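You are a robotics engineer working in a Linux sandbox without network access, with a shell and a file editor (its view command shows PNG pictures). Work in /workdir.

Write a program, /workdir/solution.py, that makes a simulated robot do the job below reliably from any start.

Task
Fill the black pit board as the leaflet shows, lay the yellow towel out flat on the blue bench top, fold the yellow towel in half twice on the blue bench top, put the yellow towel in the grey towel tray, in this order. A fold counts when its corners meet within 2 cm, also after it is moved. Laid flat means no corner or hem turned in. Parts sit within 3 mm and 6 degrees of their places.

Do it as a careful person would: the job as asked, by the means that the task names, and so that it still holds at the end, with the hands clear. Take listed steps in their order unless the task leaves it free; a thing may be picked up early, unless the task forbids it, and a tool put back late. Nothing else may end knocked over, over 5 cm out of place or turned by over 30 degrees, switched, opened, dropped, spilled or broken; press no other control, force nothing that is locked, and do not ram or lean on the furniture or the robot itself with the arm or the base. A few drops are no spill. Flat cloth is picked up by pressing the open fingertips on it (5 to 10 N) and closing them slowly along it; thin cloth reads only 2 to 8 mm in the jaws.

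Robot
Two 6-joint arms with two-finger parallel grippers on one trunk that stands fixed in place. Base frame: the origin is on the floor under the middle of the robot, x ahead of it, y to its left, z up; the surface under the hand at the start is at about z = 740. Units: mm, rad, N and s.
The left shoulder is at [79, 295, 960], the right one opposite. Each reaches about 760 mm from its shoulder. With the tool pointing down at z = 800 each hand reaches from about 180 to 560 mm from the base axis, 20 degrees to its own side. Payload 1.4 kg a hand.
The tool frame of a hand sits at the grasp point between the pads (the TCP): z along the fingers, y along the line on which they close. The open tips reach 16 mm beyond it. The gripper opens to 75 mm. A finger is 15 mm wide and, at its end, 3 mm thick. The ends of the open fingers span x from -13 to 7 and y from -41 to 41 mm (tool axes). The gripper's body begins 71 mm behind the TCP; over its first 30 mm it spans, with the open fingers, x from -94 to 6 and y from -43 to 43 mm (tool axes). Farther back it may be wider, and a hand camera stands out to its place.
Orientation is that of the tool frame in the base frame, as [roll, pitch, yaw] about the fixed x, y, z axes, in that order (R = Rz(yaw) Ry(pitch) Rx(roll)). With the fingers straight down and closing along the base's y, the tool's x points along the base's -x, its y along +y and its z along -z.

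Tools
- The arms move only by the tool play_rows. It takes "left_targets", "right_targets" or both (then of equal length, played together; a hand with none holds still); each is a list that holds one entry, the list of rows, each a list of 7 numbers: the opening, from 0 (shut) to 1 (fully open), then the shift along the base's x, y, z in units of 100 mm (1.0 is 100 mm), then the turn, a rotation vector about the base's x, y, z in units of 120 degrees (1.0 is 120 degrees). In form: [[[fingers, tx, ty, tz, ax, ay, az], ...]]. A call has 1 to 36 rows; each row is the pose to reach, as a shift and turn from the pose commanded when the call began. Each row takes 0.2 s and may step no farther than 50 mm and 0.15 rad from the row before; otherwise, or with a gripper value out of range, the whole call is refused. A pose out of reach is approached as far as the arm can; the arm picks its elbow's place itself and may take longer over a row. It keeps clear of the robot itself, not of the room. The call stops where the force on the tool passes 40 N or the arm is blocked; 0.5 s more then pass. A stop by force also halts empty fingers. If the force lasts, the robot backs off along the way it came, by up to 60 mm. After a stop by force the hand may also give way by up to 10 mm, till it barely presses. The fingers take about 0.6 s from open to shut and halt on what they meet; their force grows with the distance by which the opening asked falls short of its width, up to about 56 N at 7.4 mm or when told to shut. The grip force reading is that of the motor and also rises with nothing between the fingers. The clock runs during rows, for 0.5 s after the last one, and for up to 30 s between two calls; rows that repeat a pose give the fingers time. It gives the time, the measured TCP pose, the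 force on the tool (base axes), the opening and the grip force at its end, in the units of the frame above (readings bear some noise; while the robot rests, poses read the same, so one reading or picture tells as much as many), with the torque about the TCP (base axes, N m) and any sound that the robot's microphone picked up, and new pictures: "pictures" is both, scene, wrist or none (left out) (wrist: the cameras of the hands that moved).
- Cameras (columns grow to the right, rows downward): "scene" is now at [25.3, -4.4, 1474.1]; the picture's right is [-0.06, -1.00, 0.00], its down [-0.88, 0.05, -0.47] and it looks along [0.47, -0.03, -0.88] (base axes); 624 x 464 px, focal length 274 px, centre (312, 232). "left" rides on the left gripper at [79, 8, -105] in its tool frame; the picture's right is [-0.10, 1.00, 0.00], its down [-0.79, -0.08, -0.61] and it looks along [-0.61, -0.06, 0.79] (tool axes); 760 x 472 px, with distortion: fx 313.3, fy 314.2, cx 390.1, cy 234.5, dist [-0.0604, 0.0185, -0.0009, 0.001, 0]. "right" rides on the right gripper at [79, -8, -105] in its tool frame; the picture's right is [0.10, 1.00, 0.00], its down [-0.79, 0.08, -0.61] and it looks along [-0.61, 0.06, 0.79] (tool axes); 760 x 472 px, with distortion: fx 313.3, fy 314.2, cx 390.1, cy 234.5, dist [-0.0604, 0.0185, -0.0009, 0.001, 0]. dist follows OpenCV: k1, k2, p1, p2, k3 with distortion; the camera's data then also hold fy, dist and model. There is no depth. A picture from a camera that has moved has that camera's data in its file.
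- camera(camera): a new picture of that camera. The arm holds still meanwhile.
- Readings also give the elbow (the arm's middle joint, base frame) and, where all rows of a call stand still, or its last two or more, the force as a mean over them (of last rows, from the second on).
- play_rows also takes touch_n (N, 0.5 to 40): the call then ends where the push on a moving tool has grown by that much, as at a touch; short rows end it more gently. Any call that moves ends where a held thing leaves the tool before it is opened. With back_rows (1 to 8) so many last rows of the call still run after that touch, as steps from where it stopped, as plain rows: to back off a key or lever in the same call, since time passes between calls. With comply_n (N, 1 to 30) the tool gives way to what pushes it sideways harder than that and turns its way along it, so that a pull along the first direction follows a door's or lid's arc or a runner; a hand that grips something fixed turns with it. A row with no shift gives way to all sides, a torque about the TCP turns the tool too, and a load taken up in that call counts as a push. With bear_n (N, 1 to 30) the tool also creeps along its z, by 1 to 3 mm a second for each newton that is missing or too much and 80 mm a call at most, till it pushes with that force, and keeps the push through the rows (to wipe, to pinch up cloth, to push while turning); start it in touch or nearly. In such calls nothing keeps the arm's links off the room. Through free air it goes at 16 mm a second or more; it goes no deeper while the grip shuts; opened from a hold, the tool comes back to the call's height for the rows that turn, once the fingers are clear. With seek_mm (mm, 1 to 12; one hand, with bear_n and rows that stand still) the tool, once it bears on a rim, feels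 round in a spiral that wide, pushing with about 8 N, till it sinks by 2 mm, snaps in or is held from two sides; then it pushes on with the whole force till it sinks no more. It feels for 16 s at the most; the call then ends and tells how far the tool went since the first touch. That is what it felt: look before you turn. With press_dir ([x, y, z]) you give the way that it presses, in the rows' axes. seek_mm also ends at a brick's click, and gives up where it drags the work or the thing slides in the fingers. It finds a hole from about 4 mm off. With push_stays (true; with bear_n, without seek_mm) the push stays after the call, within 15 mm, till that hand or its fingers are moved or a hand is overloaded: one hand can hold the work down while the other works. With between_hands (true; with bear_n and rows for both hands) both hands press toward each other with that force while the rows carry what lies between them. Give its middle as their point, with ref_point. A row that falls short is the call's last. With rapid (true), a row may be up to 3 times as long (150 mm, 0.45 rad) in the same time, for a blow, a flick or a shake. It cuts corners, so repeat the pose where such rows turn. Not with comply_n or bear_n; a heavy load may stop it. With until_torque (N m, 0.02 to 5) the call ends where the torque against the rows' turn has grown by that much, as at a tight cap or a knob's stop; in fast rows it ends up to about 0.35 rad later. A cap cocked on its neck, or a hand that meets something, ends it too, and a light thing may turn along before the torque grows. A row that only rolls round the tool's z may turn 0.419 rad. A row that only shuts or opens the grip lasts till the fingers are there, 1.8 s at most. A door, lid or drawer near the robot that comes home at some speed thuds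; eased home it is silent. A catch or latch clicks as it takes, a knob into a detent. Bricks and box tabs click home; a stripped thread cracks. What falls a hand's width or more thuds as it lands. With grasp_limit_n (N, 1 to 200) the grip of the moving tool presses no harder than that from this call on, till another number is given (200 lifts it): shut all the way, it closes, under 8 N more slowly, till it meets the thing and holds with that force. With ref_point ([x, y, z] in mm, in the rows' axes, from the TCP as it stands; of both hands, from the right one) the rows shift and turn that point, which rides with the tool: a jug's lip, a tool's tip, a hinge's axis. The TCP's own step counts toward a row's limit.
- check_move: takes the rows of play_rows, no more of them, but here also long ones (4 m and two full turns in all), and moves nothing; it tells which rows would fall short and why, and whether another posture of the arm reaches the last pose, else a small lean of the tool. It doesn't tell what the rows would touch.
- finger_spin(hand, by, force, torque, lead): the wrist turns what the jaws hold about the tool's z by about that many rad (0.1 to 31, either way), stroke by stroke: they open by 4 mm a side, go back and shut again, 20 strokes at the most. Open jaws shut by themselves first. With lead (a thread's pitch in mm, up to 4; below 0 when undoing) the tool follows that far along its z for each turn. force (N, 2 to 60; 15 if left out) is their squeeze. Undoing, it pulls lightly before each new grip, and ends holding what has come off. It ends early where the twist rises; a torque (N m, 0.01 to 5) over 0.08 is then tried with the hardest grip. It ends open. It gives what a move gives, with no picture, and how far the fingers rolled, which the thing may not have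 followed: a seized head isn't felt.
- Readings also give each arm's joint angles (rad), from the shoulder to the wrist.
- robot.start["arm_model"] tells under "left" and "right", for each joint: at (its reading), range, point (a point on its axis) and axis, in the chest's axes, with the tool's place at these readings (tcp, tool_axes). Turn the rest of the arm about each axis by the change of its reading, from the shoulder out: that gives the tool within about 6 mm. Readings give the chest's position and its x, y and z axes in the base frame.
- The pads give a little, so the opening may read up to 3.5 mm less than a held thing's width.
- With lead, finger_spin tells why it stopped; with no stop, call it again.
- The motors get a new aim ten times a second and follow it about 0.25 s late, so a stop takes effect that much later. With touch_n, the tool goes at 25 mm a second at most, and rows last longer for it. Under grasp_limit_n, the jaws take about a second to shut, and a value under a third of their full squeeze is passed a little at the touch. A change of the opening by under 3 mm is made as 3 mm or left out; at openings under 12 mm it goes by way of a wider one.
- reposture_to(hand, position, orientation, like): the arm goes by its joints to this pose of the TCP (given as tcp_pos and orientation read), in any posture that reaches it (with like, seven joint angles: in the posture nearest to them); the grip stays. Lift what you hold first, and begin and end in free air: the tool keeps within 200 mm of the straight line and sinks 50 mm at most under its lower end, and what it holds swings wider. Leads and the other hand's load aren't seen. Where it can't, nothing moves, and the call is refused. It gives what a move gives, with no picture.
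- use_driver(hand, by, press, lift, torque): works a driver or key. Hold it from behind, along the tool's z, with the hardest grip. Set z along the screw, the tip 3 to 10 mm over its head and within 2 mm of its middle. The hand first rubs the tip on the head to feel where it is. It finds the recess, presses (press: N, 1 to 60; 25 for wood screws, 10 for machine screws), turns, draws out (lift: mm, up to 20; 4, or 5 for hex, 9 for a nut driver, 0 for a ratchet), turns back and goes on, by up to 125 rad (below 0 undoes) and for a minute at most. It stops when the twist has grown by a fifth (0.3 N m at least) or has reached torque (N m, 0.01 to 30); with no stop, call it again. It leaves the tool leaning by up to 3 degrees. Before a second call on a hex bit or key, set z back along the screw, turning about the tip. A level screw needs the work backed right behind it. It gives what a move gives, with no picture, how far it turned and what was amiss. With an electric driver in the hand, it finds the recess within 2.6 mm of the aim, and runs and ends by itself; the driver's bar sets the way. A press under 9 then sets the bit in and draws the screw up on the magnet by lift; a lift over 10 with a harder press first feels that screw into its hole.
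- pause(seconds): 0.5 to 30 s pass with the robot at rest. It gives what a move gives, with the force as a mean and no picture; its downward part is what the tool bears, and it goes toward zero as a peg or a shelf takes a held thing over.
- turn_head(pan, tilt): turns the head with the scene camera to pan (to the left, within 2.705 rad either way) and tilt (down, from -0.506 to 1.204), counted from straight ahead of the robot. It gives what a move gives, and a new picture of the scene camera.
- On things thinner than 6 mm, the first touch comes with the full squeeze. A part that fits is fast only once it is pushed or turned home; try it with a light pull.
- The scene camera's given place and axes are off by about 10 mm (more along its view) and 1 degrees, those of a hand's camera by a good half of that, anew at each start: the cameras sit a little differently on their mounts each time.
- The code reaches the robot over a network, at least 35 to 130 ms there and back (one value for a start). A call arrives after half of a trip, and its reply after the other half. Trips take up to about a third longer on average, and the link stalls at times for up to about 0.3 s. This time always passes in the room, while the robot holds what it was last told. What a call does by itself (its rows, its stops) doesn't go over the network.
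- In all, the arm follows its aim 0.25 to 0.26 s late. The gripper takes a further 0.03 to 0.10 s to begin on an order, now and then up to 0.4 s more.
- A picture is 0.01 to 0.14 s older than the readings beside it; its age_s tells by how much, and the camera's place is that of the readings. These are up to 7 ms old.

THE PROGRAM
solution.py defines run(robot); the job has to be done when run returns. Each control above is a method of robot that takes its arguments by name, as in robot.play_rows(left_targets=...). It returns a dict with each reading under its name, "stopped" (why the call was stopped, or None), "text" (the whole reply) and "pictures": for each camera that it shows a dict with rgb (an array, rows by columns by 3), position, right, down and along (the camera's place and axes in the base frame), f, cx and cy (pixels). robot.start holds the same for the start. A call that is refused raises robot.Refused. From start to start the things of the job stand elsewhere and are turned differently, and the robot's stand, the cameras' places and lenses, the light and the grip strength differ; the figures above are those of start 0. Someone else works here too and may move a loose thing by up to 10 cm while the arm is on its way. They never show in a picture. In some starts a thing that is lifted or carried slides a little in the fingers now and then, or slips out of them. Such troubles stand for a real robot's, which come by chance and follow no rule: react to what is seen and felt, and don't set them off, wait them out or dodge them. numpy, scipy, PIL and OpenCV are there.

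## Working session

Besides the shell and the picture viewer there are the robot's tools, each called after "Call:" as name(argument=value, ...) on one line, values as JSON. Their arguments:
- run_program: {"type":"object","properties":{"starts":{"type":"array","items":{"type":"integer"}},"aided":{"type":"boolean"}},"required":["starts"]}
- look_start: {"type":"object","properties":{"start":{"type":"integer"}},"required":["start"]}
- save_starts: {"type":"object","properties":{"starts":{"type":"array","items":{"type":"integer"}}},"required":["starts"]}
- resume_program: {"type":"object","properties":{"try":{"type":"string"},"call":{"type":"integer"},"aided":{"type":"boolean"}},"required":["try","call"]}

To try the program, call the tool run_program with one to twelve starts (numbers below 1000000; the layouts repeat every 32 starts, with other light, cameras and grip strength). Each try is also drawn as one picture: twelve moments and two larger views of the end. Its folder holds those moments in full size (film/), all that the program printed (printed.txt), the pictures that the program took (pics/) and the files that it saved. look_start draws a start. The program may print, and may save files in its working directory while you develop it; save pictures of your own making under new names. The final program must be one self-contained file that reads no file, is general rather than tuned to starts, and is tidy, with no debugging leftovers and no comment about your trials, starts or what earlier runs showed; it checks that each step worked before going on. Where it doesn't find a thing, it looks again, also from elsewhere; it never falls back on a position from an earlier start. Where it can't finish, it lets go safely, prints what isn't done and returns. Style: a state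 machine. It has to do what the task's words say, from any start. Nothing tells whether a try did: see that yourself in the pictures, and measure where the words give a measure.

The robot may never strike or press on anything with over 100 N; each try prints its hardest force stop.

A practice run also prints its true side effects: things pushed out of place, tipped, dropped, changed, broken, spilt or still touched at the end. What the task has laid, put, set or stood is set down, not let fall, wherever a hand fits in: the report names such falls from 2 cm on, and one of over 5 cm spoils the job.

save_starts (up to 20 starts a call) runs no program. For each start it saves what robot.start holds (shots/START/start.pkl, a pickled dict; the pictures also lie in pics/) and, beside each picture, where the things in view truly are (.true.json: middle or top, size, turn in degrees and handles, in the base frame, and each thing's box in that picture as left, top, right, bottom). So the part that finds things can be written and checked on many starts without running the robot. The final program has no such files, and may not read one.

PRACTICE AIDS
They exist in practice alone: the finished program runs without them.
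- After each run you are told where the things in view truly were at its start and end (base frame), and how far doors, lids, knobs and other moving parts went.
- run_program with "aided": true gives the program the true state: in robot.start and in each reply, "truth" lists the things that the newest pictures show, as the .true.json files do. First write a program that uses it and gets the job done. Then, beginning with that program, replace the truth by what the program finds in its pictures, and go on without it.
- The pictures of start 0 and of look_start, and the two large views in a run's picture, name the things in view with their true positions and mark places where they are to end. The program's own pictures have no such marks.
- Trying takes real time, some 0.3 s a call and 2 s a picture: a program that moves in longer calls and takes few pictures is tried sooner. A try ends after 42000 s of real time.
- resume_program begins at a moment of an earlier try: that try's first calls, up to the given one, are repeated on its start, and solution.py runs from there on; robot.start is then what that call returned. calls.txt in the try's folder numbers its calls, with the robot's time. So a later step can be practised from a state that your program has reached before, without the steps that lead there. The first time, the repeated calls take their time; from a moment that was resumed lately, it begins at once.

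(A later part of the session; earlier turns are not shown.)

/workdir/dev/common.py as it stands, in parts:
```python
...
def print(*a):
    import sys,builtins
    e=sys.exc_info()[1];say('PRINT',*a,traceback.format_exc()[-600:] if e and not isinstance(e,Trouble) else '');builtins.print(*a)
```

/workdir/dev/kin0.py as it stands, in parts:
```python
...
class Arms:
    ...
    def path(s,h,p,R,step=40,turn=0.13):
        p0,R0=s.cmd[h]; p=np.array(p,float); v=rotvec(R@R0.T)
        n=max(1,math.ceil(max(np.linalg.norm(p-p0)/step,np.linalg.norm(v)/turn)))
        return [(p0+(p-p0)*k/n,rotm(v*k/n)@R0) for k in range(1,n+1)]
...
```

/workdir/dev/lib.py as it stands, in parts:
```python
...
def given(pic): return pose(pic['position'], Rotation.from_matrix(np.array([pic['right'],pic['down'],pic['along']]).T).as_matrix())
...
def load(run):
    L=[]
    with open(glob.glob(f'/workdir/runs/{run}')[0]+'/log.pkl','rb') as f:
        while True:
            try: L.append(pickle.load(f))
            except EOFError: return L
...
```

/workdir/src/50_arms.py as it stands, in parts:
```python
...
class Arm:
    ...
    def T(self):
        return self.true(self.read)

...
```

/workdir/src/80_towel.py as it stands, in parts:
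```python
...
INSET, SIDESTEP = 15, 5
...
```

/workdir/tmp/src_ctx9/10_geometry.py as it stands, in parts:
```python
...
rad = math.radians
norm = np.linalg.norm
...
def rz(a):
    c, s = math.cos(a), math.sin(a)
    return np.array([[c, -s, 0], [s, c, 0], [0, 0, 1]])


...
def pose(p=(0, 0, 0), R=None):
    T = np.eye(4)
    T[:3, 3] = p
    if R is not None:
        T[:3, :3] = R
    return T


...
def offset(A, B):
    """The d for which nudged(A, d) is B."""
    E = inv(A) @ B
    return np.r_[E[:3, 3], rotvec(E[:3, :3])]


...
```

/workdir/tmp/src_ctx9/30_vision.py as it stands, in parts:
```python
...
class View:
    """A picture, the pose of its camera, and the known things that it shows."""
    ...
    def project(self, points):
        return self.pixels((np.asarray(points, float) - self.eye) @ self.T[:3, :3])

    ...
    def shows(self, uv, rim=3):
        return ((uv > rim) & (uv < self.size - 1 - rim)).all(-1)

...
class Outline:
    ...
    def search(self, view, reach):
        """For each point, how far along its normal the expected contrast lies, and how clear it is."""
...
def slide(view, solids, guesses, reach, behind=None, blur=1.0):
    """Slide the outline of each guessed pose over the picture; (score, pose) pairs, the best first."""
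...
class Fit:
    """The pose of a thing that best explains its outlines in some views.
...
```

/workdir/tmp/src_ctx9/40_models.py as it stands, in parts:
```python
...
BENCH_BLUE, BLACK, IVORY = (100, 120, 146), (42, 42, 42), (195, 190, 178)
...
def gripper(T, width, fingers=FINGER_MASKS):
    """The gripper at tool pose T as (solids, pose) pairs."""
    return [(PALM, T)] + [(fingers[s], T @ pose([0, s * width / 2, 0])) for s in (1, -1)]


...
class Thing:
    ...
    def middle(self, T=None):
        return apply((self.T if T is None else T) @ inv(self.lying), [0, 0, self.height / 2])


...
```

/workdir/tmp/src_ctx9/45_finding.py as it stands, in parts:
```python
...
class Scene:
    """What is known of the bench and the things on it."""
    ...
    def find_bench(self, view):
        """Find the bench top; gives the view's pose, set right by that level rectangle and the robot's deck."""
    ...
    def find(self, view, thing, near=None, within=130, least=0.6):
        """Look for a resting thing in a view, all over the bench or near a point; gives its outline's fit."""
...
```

View /workdir/tmp/a.png

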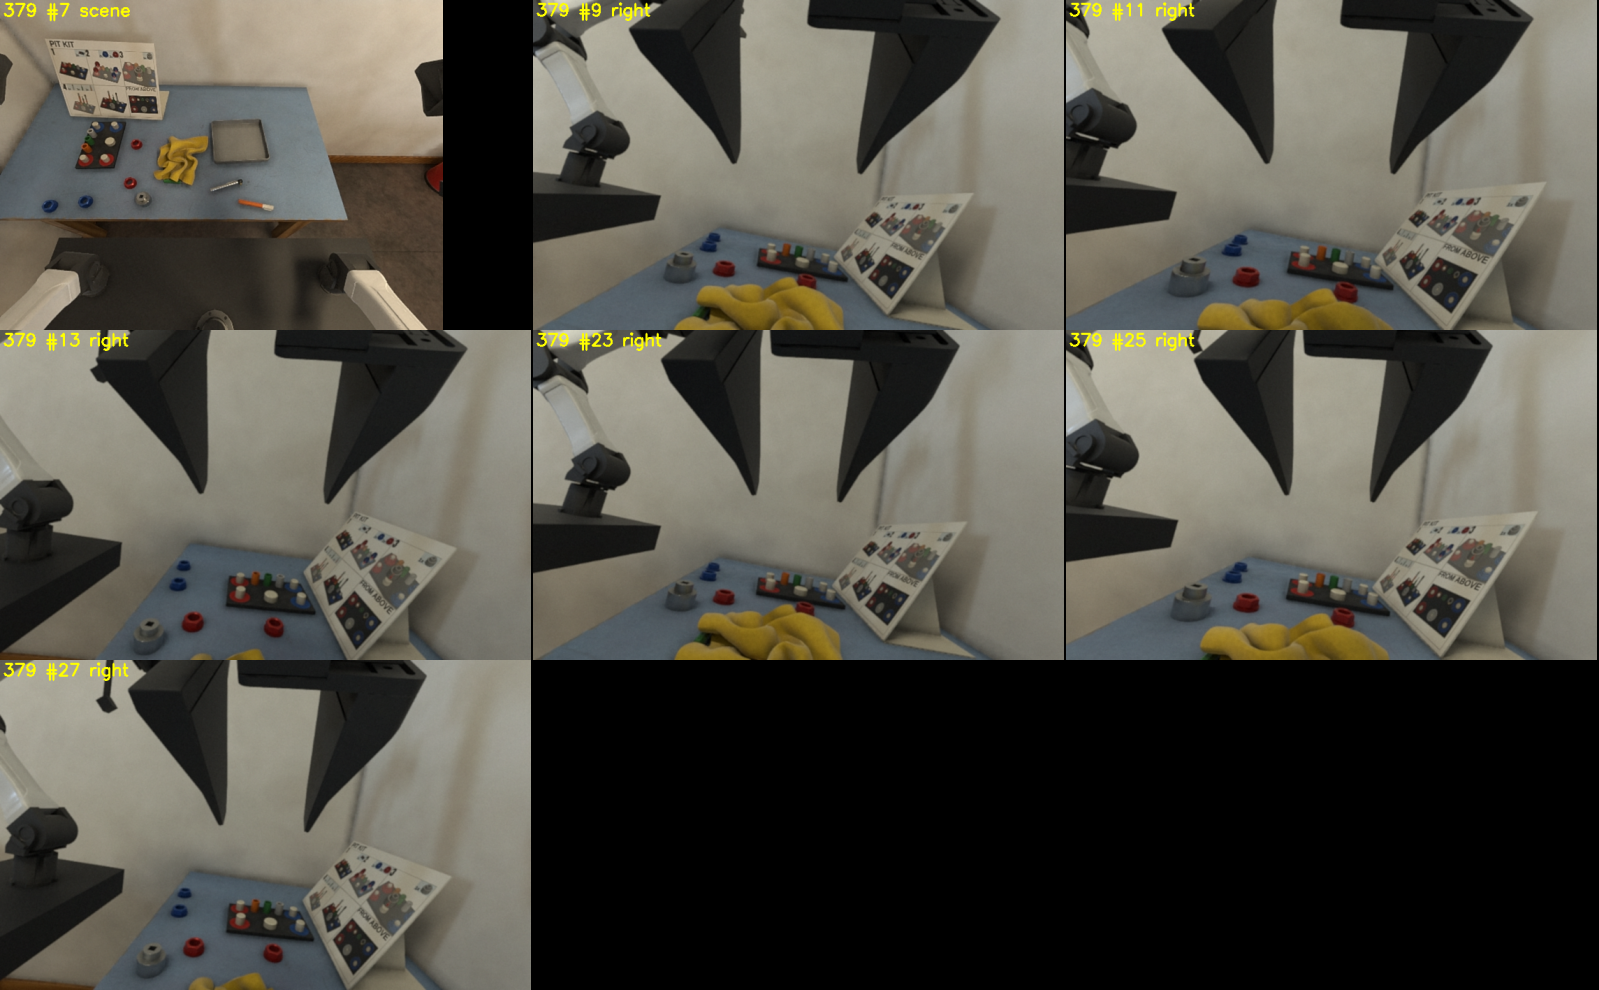

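```bash
cd /workdir; for s in 352 353 359 369 377 378; do echo == $s; sed -n '/>fold_again/,$p' runs/038_start$s/log.txt | grep -v -E "displacement|make_room|recover|find_board" | sed 's/np.float64//g; s/array//g; s/, /,/g; s/ was .*//' | cut -c12-235 | grep -v -E " stop: |^ *#[0-9]+ carry" | head -12; done
```

```text
== 352
#364 >fold_again area 0.511 sides [299 149 302 150] flaw 9 q01 [[300,103],[319,-195]] | open 0.52 pairs [313,105,7]+[1,-7,5] [330,-190,3]+[7,-2,5]
#371 shut END [('r',[382,77],'4/35/-9','4/35/55','miss',[2,1,0],[7,11,-3],8.0)]
#372 lifted [5.1] pairs [324,109,14]+[2,-7,3] [328,-179,3]+[7,-3,5]
#373 letgo [('r',[381,77,19],5.1)] pairs [324,109,14]+[2,-7,3] [328,-179,3]+[7,-3,5]
#375 pinch TROUBLE a pinch has not taken the layers it should
#375 PRINT Setback: a pinch has not taken the layers it should. 
#378 >fold_again area 0.505 sides [295 150 300 149] flaw 9 q01 [[302,110],[318,-184]] | open 0.52 pairs [313,111,6]+[0,-6,5] [328,-179,3]+[7,-3,5]
#385 shut END [('r',[383,84],'3/35/-9','3/35/55','miss',[-1,0,0],[5,10,-3],8.3)]
#386 lifted [5.3] pairs [326,115,17]+[2,-7,2] [327,-170,3]+[7,-3,5]
#390 letgo [('r',[393,-143,24],5.1)] at [326,-171,3] rel [[5,-3,5],[13,-10,16],[6,21,46]] GAP 51 flat 32
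#394 >stow area 0.269 sides [159 153 146 157] flaw 12 q01 [[308,-25],[317,-184]] | open 0.27 at [323,-170,3] rel [[6,-4,5],[7,-11,14],[0,4,20]] GAP 20 flat 17
#401 shut STACK [('r',[351,-119],'93/15/-15','77/15/-38','miss',[-1,1,1],[4,4,-3],9.5)]
== 353
#427 >fold_again area 0.516 sides [302 152 302 149] flaw 8 q01 [[311,200],[318,-102]] | open 0.52 pairs [312,196,5]+[6,3,5] [325,-101,3]+[-9,8,4]
#434 shut END [('l',[399,-69],'2/25/9','2/25/-55','miss',[0,1,1],[4,-9,-2],8.9)]
#435 lifted [8.5] pairs [311,183,4]+[6,4,6] [338,-107,3]+[-16,8,23]
#439 letgo [('l',[390,162,24],8.1)] at [310,183,3] rel [[4,4,5],[13,13,18],[16,-45,46]] GAP 66 flat 58
#443 >stow area 0.273 sides [161 156 150 154] flaw 14 q01 [[308,199],[315,38]] | open 0.27 at [307,183,3] rel [[4,4,4],[11,14,13],[7,-1,21]] GAP 22 flat 18
#450 shut STACK [('r',[349,150],'92/15/-15','91/15/-38','miss',[1,1,0],[8,10,0],10.0)]
#451 lifted [10.0] at [337,177,10] rel [[-11,0,3],[-13,17,36],[-9,1,48]] GAP 49 flat 21
#456 letgo [('r',[528,-212,30],9.6)] at [507,-182,23] rel [[18,-4,2],[-3,16,33],[-2,-1,44]] GAP 47 flat 29
#460 >put_tray_back area 0.271 sides [153 171 142 154] flaw 12 q01 [[498,-165],[497,-318]] | open 0.25 at [499,-181,7] rel [[-12,1,3],[-9,13,9],[-13,-2,24]] GAP 27 flat 16
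#470 astray []
#471 PRINT The board is filled,and the folded towel lies in the tray. 
== 359
#382 >fold_again area 0.513 sides [302 150 302 148] flaw 10 q01 [[308,93],[335,-207]] | open 0.52 pairs [314,96,4]+[0,-9,8] [343,-200,3]+[7,-4,6]
#389 shut END [('r',[390,71],'5/35/-9','5/35/55','miss',[0,0,1],[6,11,-2],8.2)]
#390 lifted [8.2] pairs [328,104,6]+[-4,-8,9] [341,-187,3]+[7,-4,6]
#394 letgo [('r',[408,-160,24],7.0)] at [340,-187,3] rel [[5,-5,5],[10,-10,21],[2,39,50]] GAP 63 flat 50
#398 >stow area 0.264 sides [159 150 147 155] flaw 10 q01 [[320,-42],[335,-200]] | open 0.27 at [340,-187,3] rel [[5,-5,5],[6,-10,15],[-4,4,22]] GAP 23 flat 17
#405 shut STACK [('r',[367,-133],'96/15/-15','46/15/-50','miss',[0,0,0],[7,4,-1],13.7)]
#406 lifted [13.3] at [352,-176,24] rel [[-2,-8,3],[-3,-16,14],[-8,-2,22]] GAP 23 flat 16
#411 letgo [('r',[460,-384,29],7.8)] at [438,-385,7] rel [[-4,-1,4],[-17,-9,5],[-14,-5,21]] GAP 26 flat 19
#415 >put_tray_back area 0.275 sides [146 162 150 166] flaw 11 q01 [[491,-298],[402,-414]] | open 0.27 at [424,-393,7] rel [[-8,-6,0],[-14,-10,2],[-12,7,11]] GAP 19 flat 17
#423 letgo [('r',[438,-162,11],2.7)] at [414,-259,7] rel [[-8,-6,1],[-13,-10,4],[-11,7,11]] GAP 18 flat 17
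#425 slide_tray [ -3.1 143.5   0. ]
#427 >put_tray_back area 0.272 sides [146 159 151 164] flaw 11 q01 [[485,-163],[392,-275]] | open 0.27 at [414,-259,7] rel [[-8,-6,1],[-13,-10,4],[-11,8,11]] GAP 19 flat 18
== 369
#422 >fold_again area 0.526 sides [301 154 305 151] flaw 9 q01 [[320,-11],[333,-311]] | open 0.52 pairs [322,-9,7]+[6,-7,4] [334,-305,3]+[11,-2,6]
#429 shut END [('r',[403,-38],'3/25/-9','3/25/55','miss',[0,1,1],[6,9,-3],8.5)]
#430 lifted [8.1] pairs [333,-5,16]+[4,-8,4] [334,-296,3]+[10,-3,6]
#434 letgo [('r',[412,-269,24],5.3)] at [334,-296,3] rel [[9,-3,6],[13,31,46],[13,53,47]] GAP 72 flat 56
#438 >stow area 0.283 sides [161 159 150 161] flaw 14 q01 [[323,-155],[337,-315]] | open 0.27 at [334,-296,3] rel [[8,-3,5],[10,-11,17],[3,3,21]] GAP 23 flat 16
#445 shut STACK [('r',[371,-262],'-85/15/15','-100/15/38','miss',[0,0,0],[5,1,5],7.8)]
#446 lifted [7.7] at [352,-280,38] rel [[4,-12,8],[4,-24,20],[-2,-8,36]] GAP 37 flat 24
#451 letgo [('r',[465,-492,32],7.5)] at [454,-500,23] rel [[-1,-13,11],[-6,-24,23],[-10,-7,38]] GAP 40 flat 25
#455 >lay_out area 0.257 sides [124 164 158 160] flaw 16 q01 [[473,-411],[437,-529]] | open 0.24 at [443,-499,7] rel [[-2,-8,3],[-9,-20,9],[-17,-3,18]] GAP 25 flat 22
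#463 letgo [('r',[530,-284,10],2.6)] at [442,-423,7] rel [[-1,-7,3],[-9,-19,9],[-17,-2,17]] GAP 24 flat 21
#465 slide_tray [-3.6 79.4  0. ]
#467 >lay_out area 0.256 sides [124 164 157 160] flaw 15 q01 [[469,-333],[436,-452]] | open 0.25 at [442,-423,7] rel [[-1,-7,3],[-9,-19,9],[-17,-2,17]] GAP 24 flat 21
== 377
#368 >fold_again area 0.509 sides [298 149 301 150] flaw 7 q01 [[327,136],[327,-162]] | open 0.51 pairs [328,136,7]+[5,-3,4] [330,-161,3]+[7,0,6]
#375 shut END [('r',[407,105],'0/35/-9','0/35/55','miss',[2,1,0],[7,10,-4],8.6)]
#376 lifted [8.6] pairs [340,138,5]+[7,-4,6] [329,-151,3]+[8,-1,6]
#380 letgo [('r',[403,-124,24],7.6)] at [329,-152,3] rel [[7,0,6],[-2,32,48],[7,31,51]] GAP 60 flat 33
#384 >stow area 0.260 sides [159 149 143 156] flaw 9 q01 [[325,-2],[328,-161]] | open 0.28 at [329,-152,3] rel [[5,0,5],[-1,-5,15],[-9,14,18]] GAP 25 flat 21
#391 shut STACK [('r',[365,-97],'91/15/-15','96/15/-38','miss',[1,0,0],[9,6,1],12.5)]
#392 lifted [12.3] at [332,-138,15] rel [[4,-14,27],[5,-19,43],[1,1,55]] GAP 55 flat 20
#397 letgo [('r',[482,-343,30],12.2)] at [449,-371,17] rel [[6,-17,15],[12,-27,34],[4,-7,46]] GAP 47 flat 30
#401 >lay_out area 0.314 sides [167 176 160 163] flaw 21 q01 [[435,-248],[436,-414]] | open 0.27 at [430,-387,7] rel [[23,-11,5],[7,3,12],[24,-18,13]] GAP 33 flat 30
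#409 letgo [('r',[511,-102,10],2.7)] at [426,-276,7] rel [[23,-11,5],[7,3,12],[24,-18,13]] GAP 33 flat 30
#411 slide_tray [ -1.6 112.5   0. ]
#413 >lay_out area 0.312 sides [164 178 158 163] flaw 21 q01 [[434,-137],[431,-301]] | open 0.27 at [426,-276,7] rel [[23,-11,5],[7,3,12],[24,-18,13]] GAP 33 flat 30
== 378
#384 >fold_again area 0.526 sides [303 153 303 152] flaw 10 q01 [[311,-144],[313,-447]] | open 0.53 pairs [310,-144,4]+[11,-8,7] [313,-441,3]+[9,-3,5]
#391 shut END [('r',[394,-177],'0/25/-9','0/25/55','miss',[0,0,1],[12,8,-1],6.0)]
#392 lifted [5.9] pairs [331,-137,26]+[13,-9,7] [311,-430,3]+[9,-3,5]
#396 letgo [('r',[391,-409,22],5.8)] at [311,-430,3] rel [[8,-3,5],[22,-14,24],[12,18,47]] GAP 52 flat 34
#400 >stow area 0.287 sides [158 160 156 163] flaw 14 q01 [[310,-292],[315,-449]] | open 0.27 at [310,-429,3] rel [[9,-4,5],[17,-16,16],[5,-2,22]] GAP 28 flat 23
#407 shut STACK [('r',[352,-397],'-88/15/15','-82/15/38','miss',[1,-1,0],[11,-4,-1],9.0)]
#408 lifted [8.4] at [331,-412,21] rel [[-1,-15,28],[3,-26,33],[-7,-11,43]] GAP 45 flat 26
#412 letgo [('r',[405,-625,29],8.3)] at [396,-643,16] rel [[-4,-15,27],[0,-27,33],[-11,-13,42]] GAP 45 flat 27
#416 >lay_out area 0.267 sides [135 156 163 159] flaw 10 q01 [[373,-553],[396,-686]] | open 0.25 at [378,-651,7] rel [[4,-10,4],[16,-28,9],[-2,-15,20]] GAP 33 flat 32
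#424 letgo [('r',[430,-370,9],2.8)] at [373,-538,7] rel [[5,-11,3],[17,-28,9],[-1,-15,19]] GAP 34 flat 33
#426 slide_tray [ -4.8 117.8   0. ]
#428 >lay_out area 0.267 sides [138 158 159 159] flaw 11 q01 [[371,-437],[389,-574]] | open 0.25 at [373,-538,7] rel [[5,-11,3],[17,-28,9],[-1,-15,19]] GAP 34 flat 33
```

```bash
cd /workdir; ls runs | grep -E "^0(2[6-9]|3[0-4])"; for r in 028 029 030 031 032 033 034; do echo == $r; cat runs/${r}_*/log.txt | sed 's/np.float64//g; s/array//g; s/, /,/g' | tail -9 | cut -c12-215; done
```

```text
026_start1
027_start1
028_start1
029_start1
030_start1
031_start1
032_start1
033_start1
034_start1
== 028
#26 carry [('r',([-4., 1.,-2.]),7.8)]
#26  at [([  9.,-77., 75.])] [[107,-141,14],[86,-139,22],[103,-137,3],[110,-141,9]]
#26 GAP 27 flat 24
#26 leeway [[(0.88),(0.78),(0.73),(0.72)]]
#27 carry [('r',([3.,2.,7.]),7.8)]
#27  at [([-183., -90.,  30.])] [[-85,-184,19],[-106,-176,25],[-75,-180,7],[-76,-187,13]]
#27 GAP 36 flat 32 7.8
#30 STOWED [[-85,-184,19],[-105,-176,25],[-75,-180,7],[-76,-187,13]] GAP 35 flat 31
#32 tray area 0.298 sides [167 167 160 156] flaw 12 | open 0.27 top 48 [[669,-175,13],[662,-174,7],[659,-204,25],[666,-184,19]]
== 029
#11 carry [('r',([2.,1.,3.]),8.6)]
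#11  at [([-82.,-93.,144.])] [[-74,-156,36],[-68,-161,72],[-54,-144,14],[-82,-164,29]]
#11 ('rel',[[-28,-20,15],[-20,-12,22],[-14,-17,58]],'GAP 62 flat 34')
#11 leeway [[(0.79),(0.74),(0.72),(0.71)]]
#12 carry [('r',([0.,0.,2.]),8.6)]
#12  at [([-194., -91.,  31.])] [[-102,-169,18],[-127,-164,23],[-81,-154,7],[-105,-181,12]]
#12 ('rel',[[-24,-27,5],[-21,-15,11],[-46,-10,16]],'GAP 50 flat 47') 8.6
#15 STOWED ('rel',[[-24,-27,6],[-21,-16,11],[-45,-10,17]],'GAP 49 flat 46')
#17 tray area 0.310 sides [167 170 170 159] flaw 12 | open 0.28 top 42 [[662,-205,13],[635,-181,7],[645,-226,24],[651,-202,18]]
== 030
#12  at [([ 97., 68.,168.])] [[128,29,155],[115,18,188],[132,44,138],[126,28,148]]
#12 ('rel',[[-6,-16,10],[-4,-15,17],[-17,-26,50]],'GAP 59 flat 31') 8.3
#14 leeway [[(0.87),(0.8),(0.75),(0.73)]]
#15 carry [('l',([ 2.,-2., 3.]),8.3)]
#15  at [([250., 65., 28.])] [[279,24,16],[267,13,50],[273,26,3],[276,23,9]]
#15 ('rel',[[3,-3,6],[6,-2,13],[-6,-13,47]],'GAP 49 flat 16') 8.3
#16 opened ('rel',[[14,1,7],[13,-4,20],[-3,-7,39]],'GAP 40 flat 19')
#18 LAID [[292,10,9],[279,12,21],[275,12,3],[294,13,3]] ('rel',[[19,1,0],[17,-2,6],[4,0,18]],'GAP 23 flat 19')
#20 laid area 0.270 sides [160 162 144 151] flaw 11 | open 0.26 top 42 [[468,192,3],[469,173,3],[469,177,21],[471,190,9]]
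== 031
f(self,*a,**k)
~^^^^^^^^^^^^^
ution.py",line 1970,in pinch
proach({arm: path[0] for arm,path in paths.items()},manner,reach)
~~~~~~^^^^^^^^^^^^^^^^^^^^^^^^^^^^^^^^^^^^^^^^^^^^^^^^^^^^^^^^^^^^^^
ution.py",line 1956,in approach
rouble("the towel is not where it was seen")
Trouble: the towel is not where it was seen

== 032
ution.py",line 2225,in spread
 self.stroker.pinch(route.paths,CORNER)
ution.py",line 2450,in g
f(self,*a,**k)
~^^^^^^^^^^^^^
ution.py",line 1980,in pinch
rouble("a pinch has not taken the layers it should")
Trouble: a pinch has not taken the layers it should

== 033
f(self,*a,**k)
~^^^^^^^^^^^^^
ution.py",line 1581,in pick
eck_hold(arm)
~~~~~~~~^^^^^
ution.py",line 1598,in check_hold
rouble(f"the {part.name} is not in the jaws")
Trouble: the socket is not in the jaws

== 034
#49 pinch ([('l',([394,-90]),'-1/35/9','-1/35/-55',8.3,([-0., 3.,11.]))],'pairs [329,183,3]+[-14,1,4] [347,-104,7]+[-19,0,9]')
#50 carry ([('l',([394,155, 23]),([ 0.,-1., 4.]),5.5)],'at [329,183,3] rel [[-14,1,5],[-2,5,26],[12,-44,46]] GAP 66 flat 52')
#51 letgo [('l',([394,155, 24]),5.5)] at [329,183,3] rel [[-14,1,5],[-1,6,24],[14,-43,46]] GAP 66 flat 52
#56 >stow area 0.277 sides [161 153 147 164] flaw 12 q01 [[313,199],[317,38]] | open 0.27 at [325,185,3] rel [[-14,1,4],[-4,9,14],[4,-6,21]] GAP 26 flat 19
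#58 displacement ('r',([-2.5, 7.5]),0.01)
#64 pinch ([('r',([333,148]),'91/15/-15','91/15/-38',7.8,([-1.,-1.,10.]))],'at [334,168,11] rel [[-7,5,6],[-4,22,31],[4,7,36]] GAP 38 flat 22')
#66 carry ([('r',([ 525,-210,  29]),([-0., 1., 4.]),7.7)],'at [506,-187,18] rel [[-5,2,12],[-3,19,38],[3,3,43]] GAP 43 flat 19')
#67 letgo [('r',([ 524,-211,  29]),7.7)] at [506,-186,15] rel [[-5,1,10],[-3,18,35],[3,2,41]] GAP 41 flat 18
#71 >lay_out area 0.275 sides [147 162 142 175] flaw 12 q01 [[486,-163],[508,-308]] | open 0.24 at [504,-182,7] rel [[-20,3,0],[-13,18,10],[-8,5,19]] GAP 24 flat 22
```

```bash
cd /workdir
cat > tmp/t24.py <<'E'
exec(open('/workdir/dev/lib.py').read())
for d in sorted(glob.glob('/workdir/runs/01[345]_start*')+glob.glob('/workdir/runs/03[568]_start*')):
    if not os.path.exists(d+'/log.txt') or 'left the tool' not in open(d+'/log.txt').read(): continue
    L=load(d.split('/')[-1])
    for n,(c,k,r,st) in enumerate(L):
        if r.get('stopped') and 'left the tool' in r['stopped']:
            h='left' if 'left hand' in r['stopped'] else 'right'
            w=L[n-1][3][h]['width']
            if w<10 or 'bear_n' in k: continue
            p=np.array(r[h+'_tcp_pos']);best=None
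            for e in L[n+1:n+6]:
                for t in e[2].get('truth',[]):
                    if any(s in t['name'] for s in('nut','valve','marker','tester')) and 'centre' in t:
                        b=[q for e0 in L[:n] for q in e0[2].get('truth',[]) if q['name']==t['name'] and 'centre' in q]
                        dd=norm(np.array(t['centre'][:2])-p[:2])
                        if e[1].get('camera')=='scene' and (best is None or dd<best[0]): best=(round(dd),t['name'],t['centre'],t.get('tilt'))
            print(d[-12:],n+1,h[0],'w',w,'z',round(p[2]-740),r['stopped'][11:18],np.shape(k.get(h+'_targets'))[1:2],best)
    del L
E
python tmp/t24.py; grep -n "blue wheel nut" runs/038_start382/log.txt | head -8 | cut -c1-200
```

```text
035_start278 49 l w 35.1 z 115 row 4 ( (11,) (40, 'red wheel nut', [296.0, 316.0, 750.0], 0)
035_start278 108 l w 35.1 z 104 row 6 ( (14,) None
036_start323 232 r w 13.6 z 38 row 2 ( (2,) (30, 'orange paint marker', [284.0, -264.0, 747.0], 90)
036_start323 285 r w 11.0 z 52 row 6 ( (33,) (16, 'tyre pressure tester', [335.0, -148.0, 750.0], 89)
036_start328 70 l w 35.1 z 64 row 6 ( (31,) (53, 'red wheel nut', [281.0, -34.0, 750.0], 0)
036_start337 43 l w 35.3 z 102 row 5 ( (11,) (42, 'red wheel nut', [353.0, 201.0, 750.0], 0)
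036_start340 129 l w 34.7 z 42 row 15  (17,) (79, 'red wheel nut', [424.0, 107.0, 762.0], 39)
036_start340 303 r w 13.4 z 53 row 4 ( (29,) (54, 'orange paint marker', [413.0, -311.0, 747.0], 90)
036_start350 46 l w 35.1 z 72 row 7 ( (17,) (24, 'red wheel nut', [455.0, 606.0, 750.0], 0)
038_start354 141 l w 31.5 z 138 row 8 ( (14,) (74, 'red wheel nut', [497.0, 205.0, 764.0], 0)
038_start361 51 l w 35.2 z 65 row 4 ( (11,) (57, 'red wheel nut', [338.0, 350.0, 750.0], 0)
038_start361 64 l w 35.1 z 90 row 7 ( (12,) (70, 'red wheel nut', [432.0, 414.0, 750.0], 0)
038_start382 112 l w 35.3 z 95 row 5 ( (14,) (52, 'blue wheel nut', [418.0, 314.0, 750.0], 180)
31: 366 119.1 #104 locate ('blue wheel nut', array([313., 332., 750.]), [312.0, 332.0, 750.0])
38: 430 141.8 #117 locate ('blue wheel nut', array([427., 314., 750.]), [418.0, 314.0, 750.0])
39: 471 157.1 #131 pick TROUBLE the blue wheel nut is not in the jaws
40: 471 157.1 #131 seat_part TROUBLE the blue wheel nut is not in the jaws
41: 471 157.1 #131 PRINT Setback: the blue wheel nut is not in the jaws. 
43: 501 168.5 #136 locate ('blue wheel nut', array([430., 314., 750.]), [421.0, 315.0, 750.0])
44: 542 183.9 #150 pick TROUBLE the blue wheel nut is not in the jaws
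45: 542 183.9 #150 seat_part TROUBLE the blue wheel nut is not in the jaws
```

```bash
cd /workdir; cat > tmp/t25.py <<'E'
exec(open('/workdir/dev/lib.py').read())
import re
rows=[]
for d in sorted(glob.glob('/workdir/runs/038_start*')):
    L=load(d.split('/')[-1]);txt=open(d+'/log.txt').read().split('\n');last=0
    for l in txt:
        m=re.match(r'\s*\d+\s+[\d.]+ #(\d+) (\w+)(.*)',l)
        if not m: continue
        n=int(m[1])
        if m[2]=='sight_seat': last=n;w=float(re.search(r' w([\d.]+)',m[3])[1])
        if m[2]=='lower' and 0<n-last<9 and all(L[k][0]=='play_rows' and 'bear_n' not in L[k][1] for k in range(last,n)):
            h='left' if 'left_targets' in L[n-1][1] else 'right';z=[L[k][3][h]['T'][2,3] for k in range(last-1,n)]
            cmd=[L[k][1][h+'_targets'][0][-1][3]*100 for k in range(last,n)]
            res=float(re.search(r'\(([-\d.]+)\)',m[3])[1])
            rows.append((w<20,res>6,d[-3:],np.cumsum(np.diff(z)-cmd).round().astype(int).tolist(),res))
    del L
for pen in (0,1):
    ok=[r for r in rows if r[0]==pen and not r[1]]
    print('pen',pen,'ok',len(ok),'max deficit',sorted(max(r[3]) for r in ok))
    for r in rows:
        if r[0]==pen and r[1]: print('  stalled',r[2:])
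E
python tmp/t25.py
```

```text
pen 0 ok 51 max deficit [0, 1, 1, 1, 1, 1, 2, 2, 2, 2, 2, 2, 2, 2, 2, 3, 3, 3, 3, 3, 3, 3, 3, 4, 4, 4, 4, 4, 4, 4, 4, 4, 4, 5, 5, 5, 5, 6, 6, 6, 6, 6, 8, 8, 8, 9, 10, 10, 11, 12, 25]
  stalled ('353', [9], 24.0)
  stalled ('353', [6, 18, 31], 13.7)
  stalled ('361', [6, 19, 32], 14.0)
  stalled ('369', [9, 19, 32], 20.4)
  stalled ('369', [5, 18], 21.1)
  stalled ('378', [9, 23], 14.7)
  stalled ('382', [4, 17], 20.3)
pen 1 ok 23 max deficit [-1, 1, 2, 3, 3, 3, 3, 4, 4, 5, 5, 6, 6, 6, 6, 9, 10, 10, 13, 14, 23, 27, 31]
  stalled ('353', [9, 22], 32.2)
  stalled ('353', [8, 21], 31.6)
  stalled ('356', [8, 21, 34, 48], 30.2)
  stalled ('369', [2, 1, 10], 7.2)
```

```bash
cd /workdir; cat dev/sub.py; cat > tmp/t26.py <<'E'
exec(open('/workdir/dev/lib.py').read())
for s in (352,353,356,369,377,378,382):
    L=load(f'038_start{s}')
    n0=[n for n,e in enumerate(L[:22]) if e[0]=='camera' and e[1]['camera']=='scene'][-1]
    pic=L[n0][2]['pictures']['scene'];sc=Scene();v=View(pic,given(pic));v.T=sc.find_bench(v)
    sc.tray.T=sc.find(v,sc.tray,least=.5).T;tr=sc.tray;cnt=0
    for n,(c,k,r,st) in enumerate(L[:330]):
        if n>45 and c=='camera' and k['camera']=='right':
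            a=st['right'];view=View(r['pictures']['right'],a['T']@a['mount'],gripper(a['T'],a['width']))
            uv=view.project(tr.middle());d=norm(tr.middle()-view.eye)
            if view.shows(uv,60) and (tr.middle()-view.eye)@view.T[:3,2]>50 and d<520 and cnt<4:
                g=slide(view,tr.solids,[tr.T@pose([0,0,z],rz(rad(a))) for a,z in ((0,0),(-4,0),(4,0),(0,14),(0,-14))],90,BENCH_BLUE)
                if not g: continue
                f=Fit([view],tr.solids,g[0][1],(40,40,40,6,6,6),tr.T,(10,6,4,3,2),BENCH_BLUE);o=offset(tr.T,f.T);cnt+=1
                sd=np.sqrt(np.diag(f.cov))
                print(s,n+1,'d',round(d),'share %.2f %d'%(f.share,f.count),o[:3].round(1),np.degrees(o[3:]).round(1),'sd',sd[:3].round(1),np.degrees(sd[3:]).round(1))
    del L
E
python tmp/t26.py
```

```text
def sub(f,a,b):
    f='/workdir/'+f;s=open(f).read();assert s.count(a)==1,(f,s.count(a),a);open(f,'w').write(s.replace(a,b))
def span(f,a,b,new):
    """replace from the start of a up to the start of b"""
    f='/workdir/'+f;s=open(f).read();assert s.count(a)==1,(f,s.count(a),a);i=s.index(a);j=s.index(b,i+1) if b else len(s);open(f,'w').write(s[:i]+new+s[j:])
352 202 d 376 share 0.57 26 [  6.5  -6.1 -10.8] [ 0.6 -0.7  1. ] sd [ 8.2  7.5 13.5] [5.8 4.4 3.5]
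352 244 d 358 share 0.38 52 [ -0.1   1.1 -21. ] [ 0.8 -1.9 -0. ] sd [ 4.3  1.9 10.9] [4.2 1.5 1.2]
352 246 d 256 share 0.79 85 [ 4.9 -1.7  1.8] [-1.1  1.8  1. ] sd [2.7 1.1 3.5] [0.7 0.9 0.3]
352 252 d 246 share 0.87 65 [10.5  0.2  4.8] [0.2 0.6 0.1] sd [13.5  1.1 12.5] [0.8 4.4 0.5]
353 252 d 383 share 0.80 126 [-0.  -0.5 -3.7] [-0.   0.3  0.3] sd [0.3 0.9 0.5] [0.2 0.2 0.3]
353 288 d 320 share 0.88 199 [-1.8  1.2 -3.4] [ 0.2 -0.2  1. ] sd [0.3 0.4 0.3] [0.1 0.2 0.2]
356 158 d 447 share 0.93 127 [1.4 4.8 1.8] [ 0.6  0.7 -0.3] sd [ 8.  24.6 10.5] [1.6 0.6 1.1]
356 197 d 396 share 0.89 102 [-8.5 -0.5 -1.1] [-0.1  1.2 -0.1] sd [0.8 1.1 1.3] [0.5 0.4 0.5]
356 209 d 398 share 0.92 104 [-8.2  0.5 -0.7] [ 0.1  1.2 -0.2] sd [0.6 1.  1.2] [0.5 0.4 0.4]
356 245 d 361 share 0.89 98 [-2.8 -1.8 -1.9] [-0.   0.7  0.4] sd [0.3 1.6 0.6] [0.4 0.3 0.3]
369 203 d 432 share 1.00 19 [  0.   -8.8 -10.5] [ 0.5  0.1 -0.1] sd [40.  31.1 27. ] [5.8 3.9 4.6]
369 257 d 392 share 0.79 90 [ 2.  -2.7 -5.9] [-1.1 -0.1 -0.1] sd [0.3 1.2 0.6] [0.4 0.4 0.3]
369 296 d 358 share 0.62 93 [  5.6  -6.6 -12.6] [ 0.7 -0.4  0.5] sd [2.7 3.5 8.2] [4.9 2.3 2.2]
377 156 d 364 share 0.85 147 [ 1.8  1.4 -0.7] [ 0.2 -0.1  1.3] sd [0.3 0.6 0.4] [0.2 0.3 0.2]
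377 167 d 263 share 1.00 63 [ 0.9  2.2 11.4] [ 0.3 -0.5  0.4] sd [ 2.8  5.8 31.5] [5.9 5.9 0.4]
377 192 d 383 share 0.73 78 [ 6.9 15.4 -8.5] [-0.7 -0.3 -0.1] sd [16.8 23.2 28.7] [4.3 3.2 2.5]
377 219 d 266 share 1.00 65 [1.8 1.4 2.4] [ 0.  -0.1  0.4] sd [ 3.   7.  39.1] [6.  6.  0.4]
378 195 d 443 share 0.72 52 [-1.3  8.6  0.7] [-0.3  0.7  0.5] sd [21.7  9.  14.5] [1.9 2.4 2. ]
378 197 d 408 share 0.39 28 [  1.9   6.1 -11.7] [1.1 1.5 1.3] sd [26.  26.4 16.1] [2.8 3.6 4.5]
378 203 d 401 share 0.98 41 [ 0.7 -1.5  4.3] [-0.4  0.9  0.4] sd [25.4 27.8 12.9] [2.4 2.2 5. ]
378 240 d 356 share 0.91 169 [-4.1  0.4 -2.1] [ 0.2  1.  -0.2] sd [0.3 1.1 0.7] [0.2 0.2 0.2]
```

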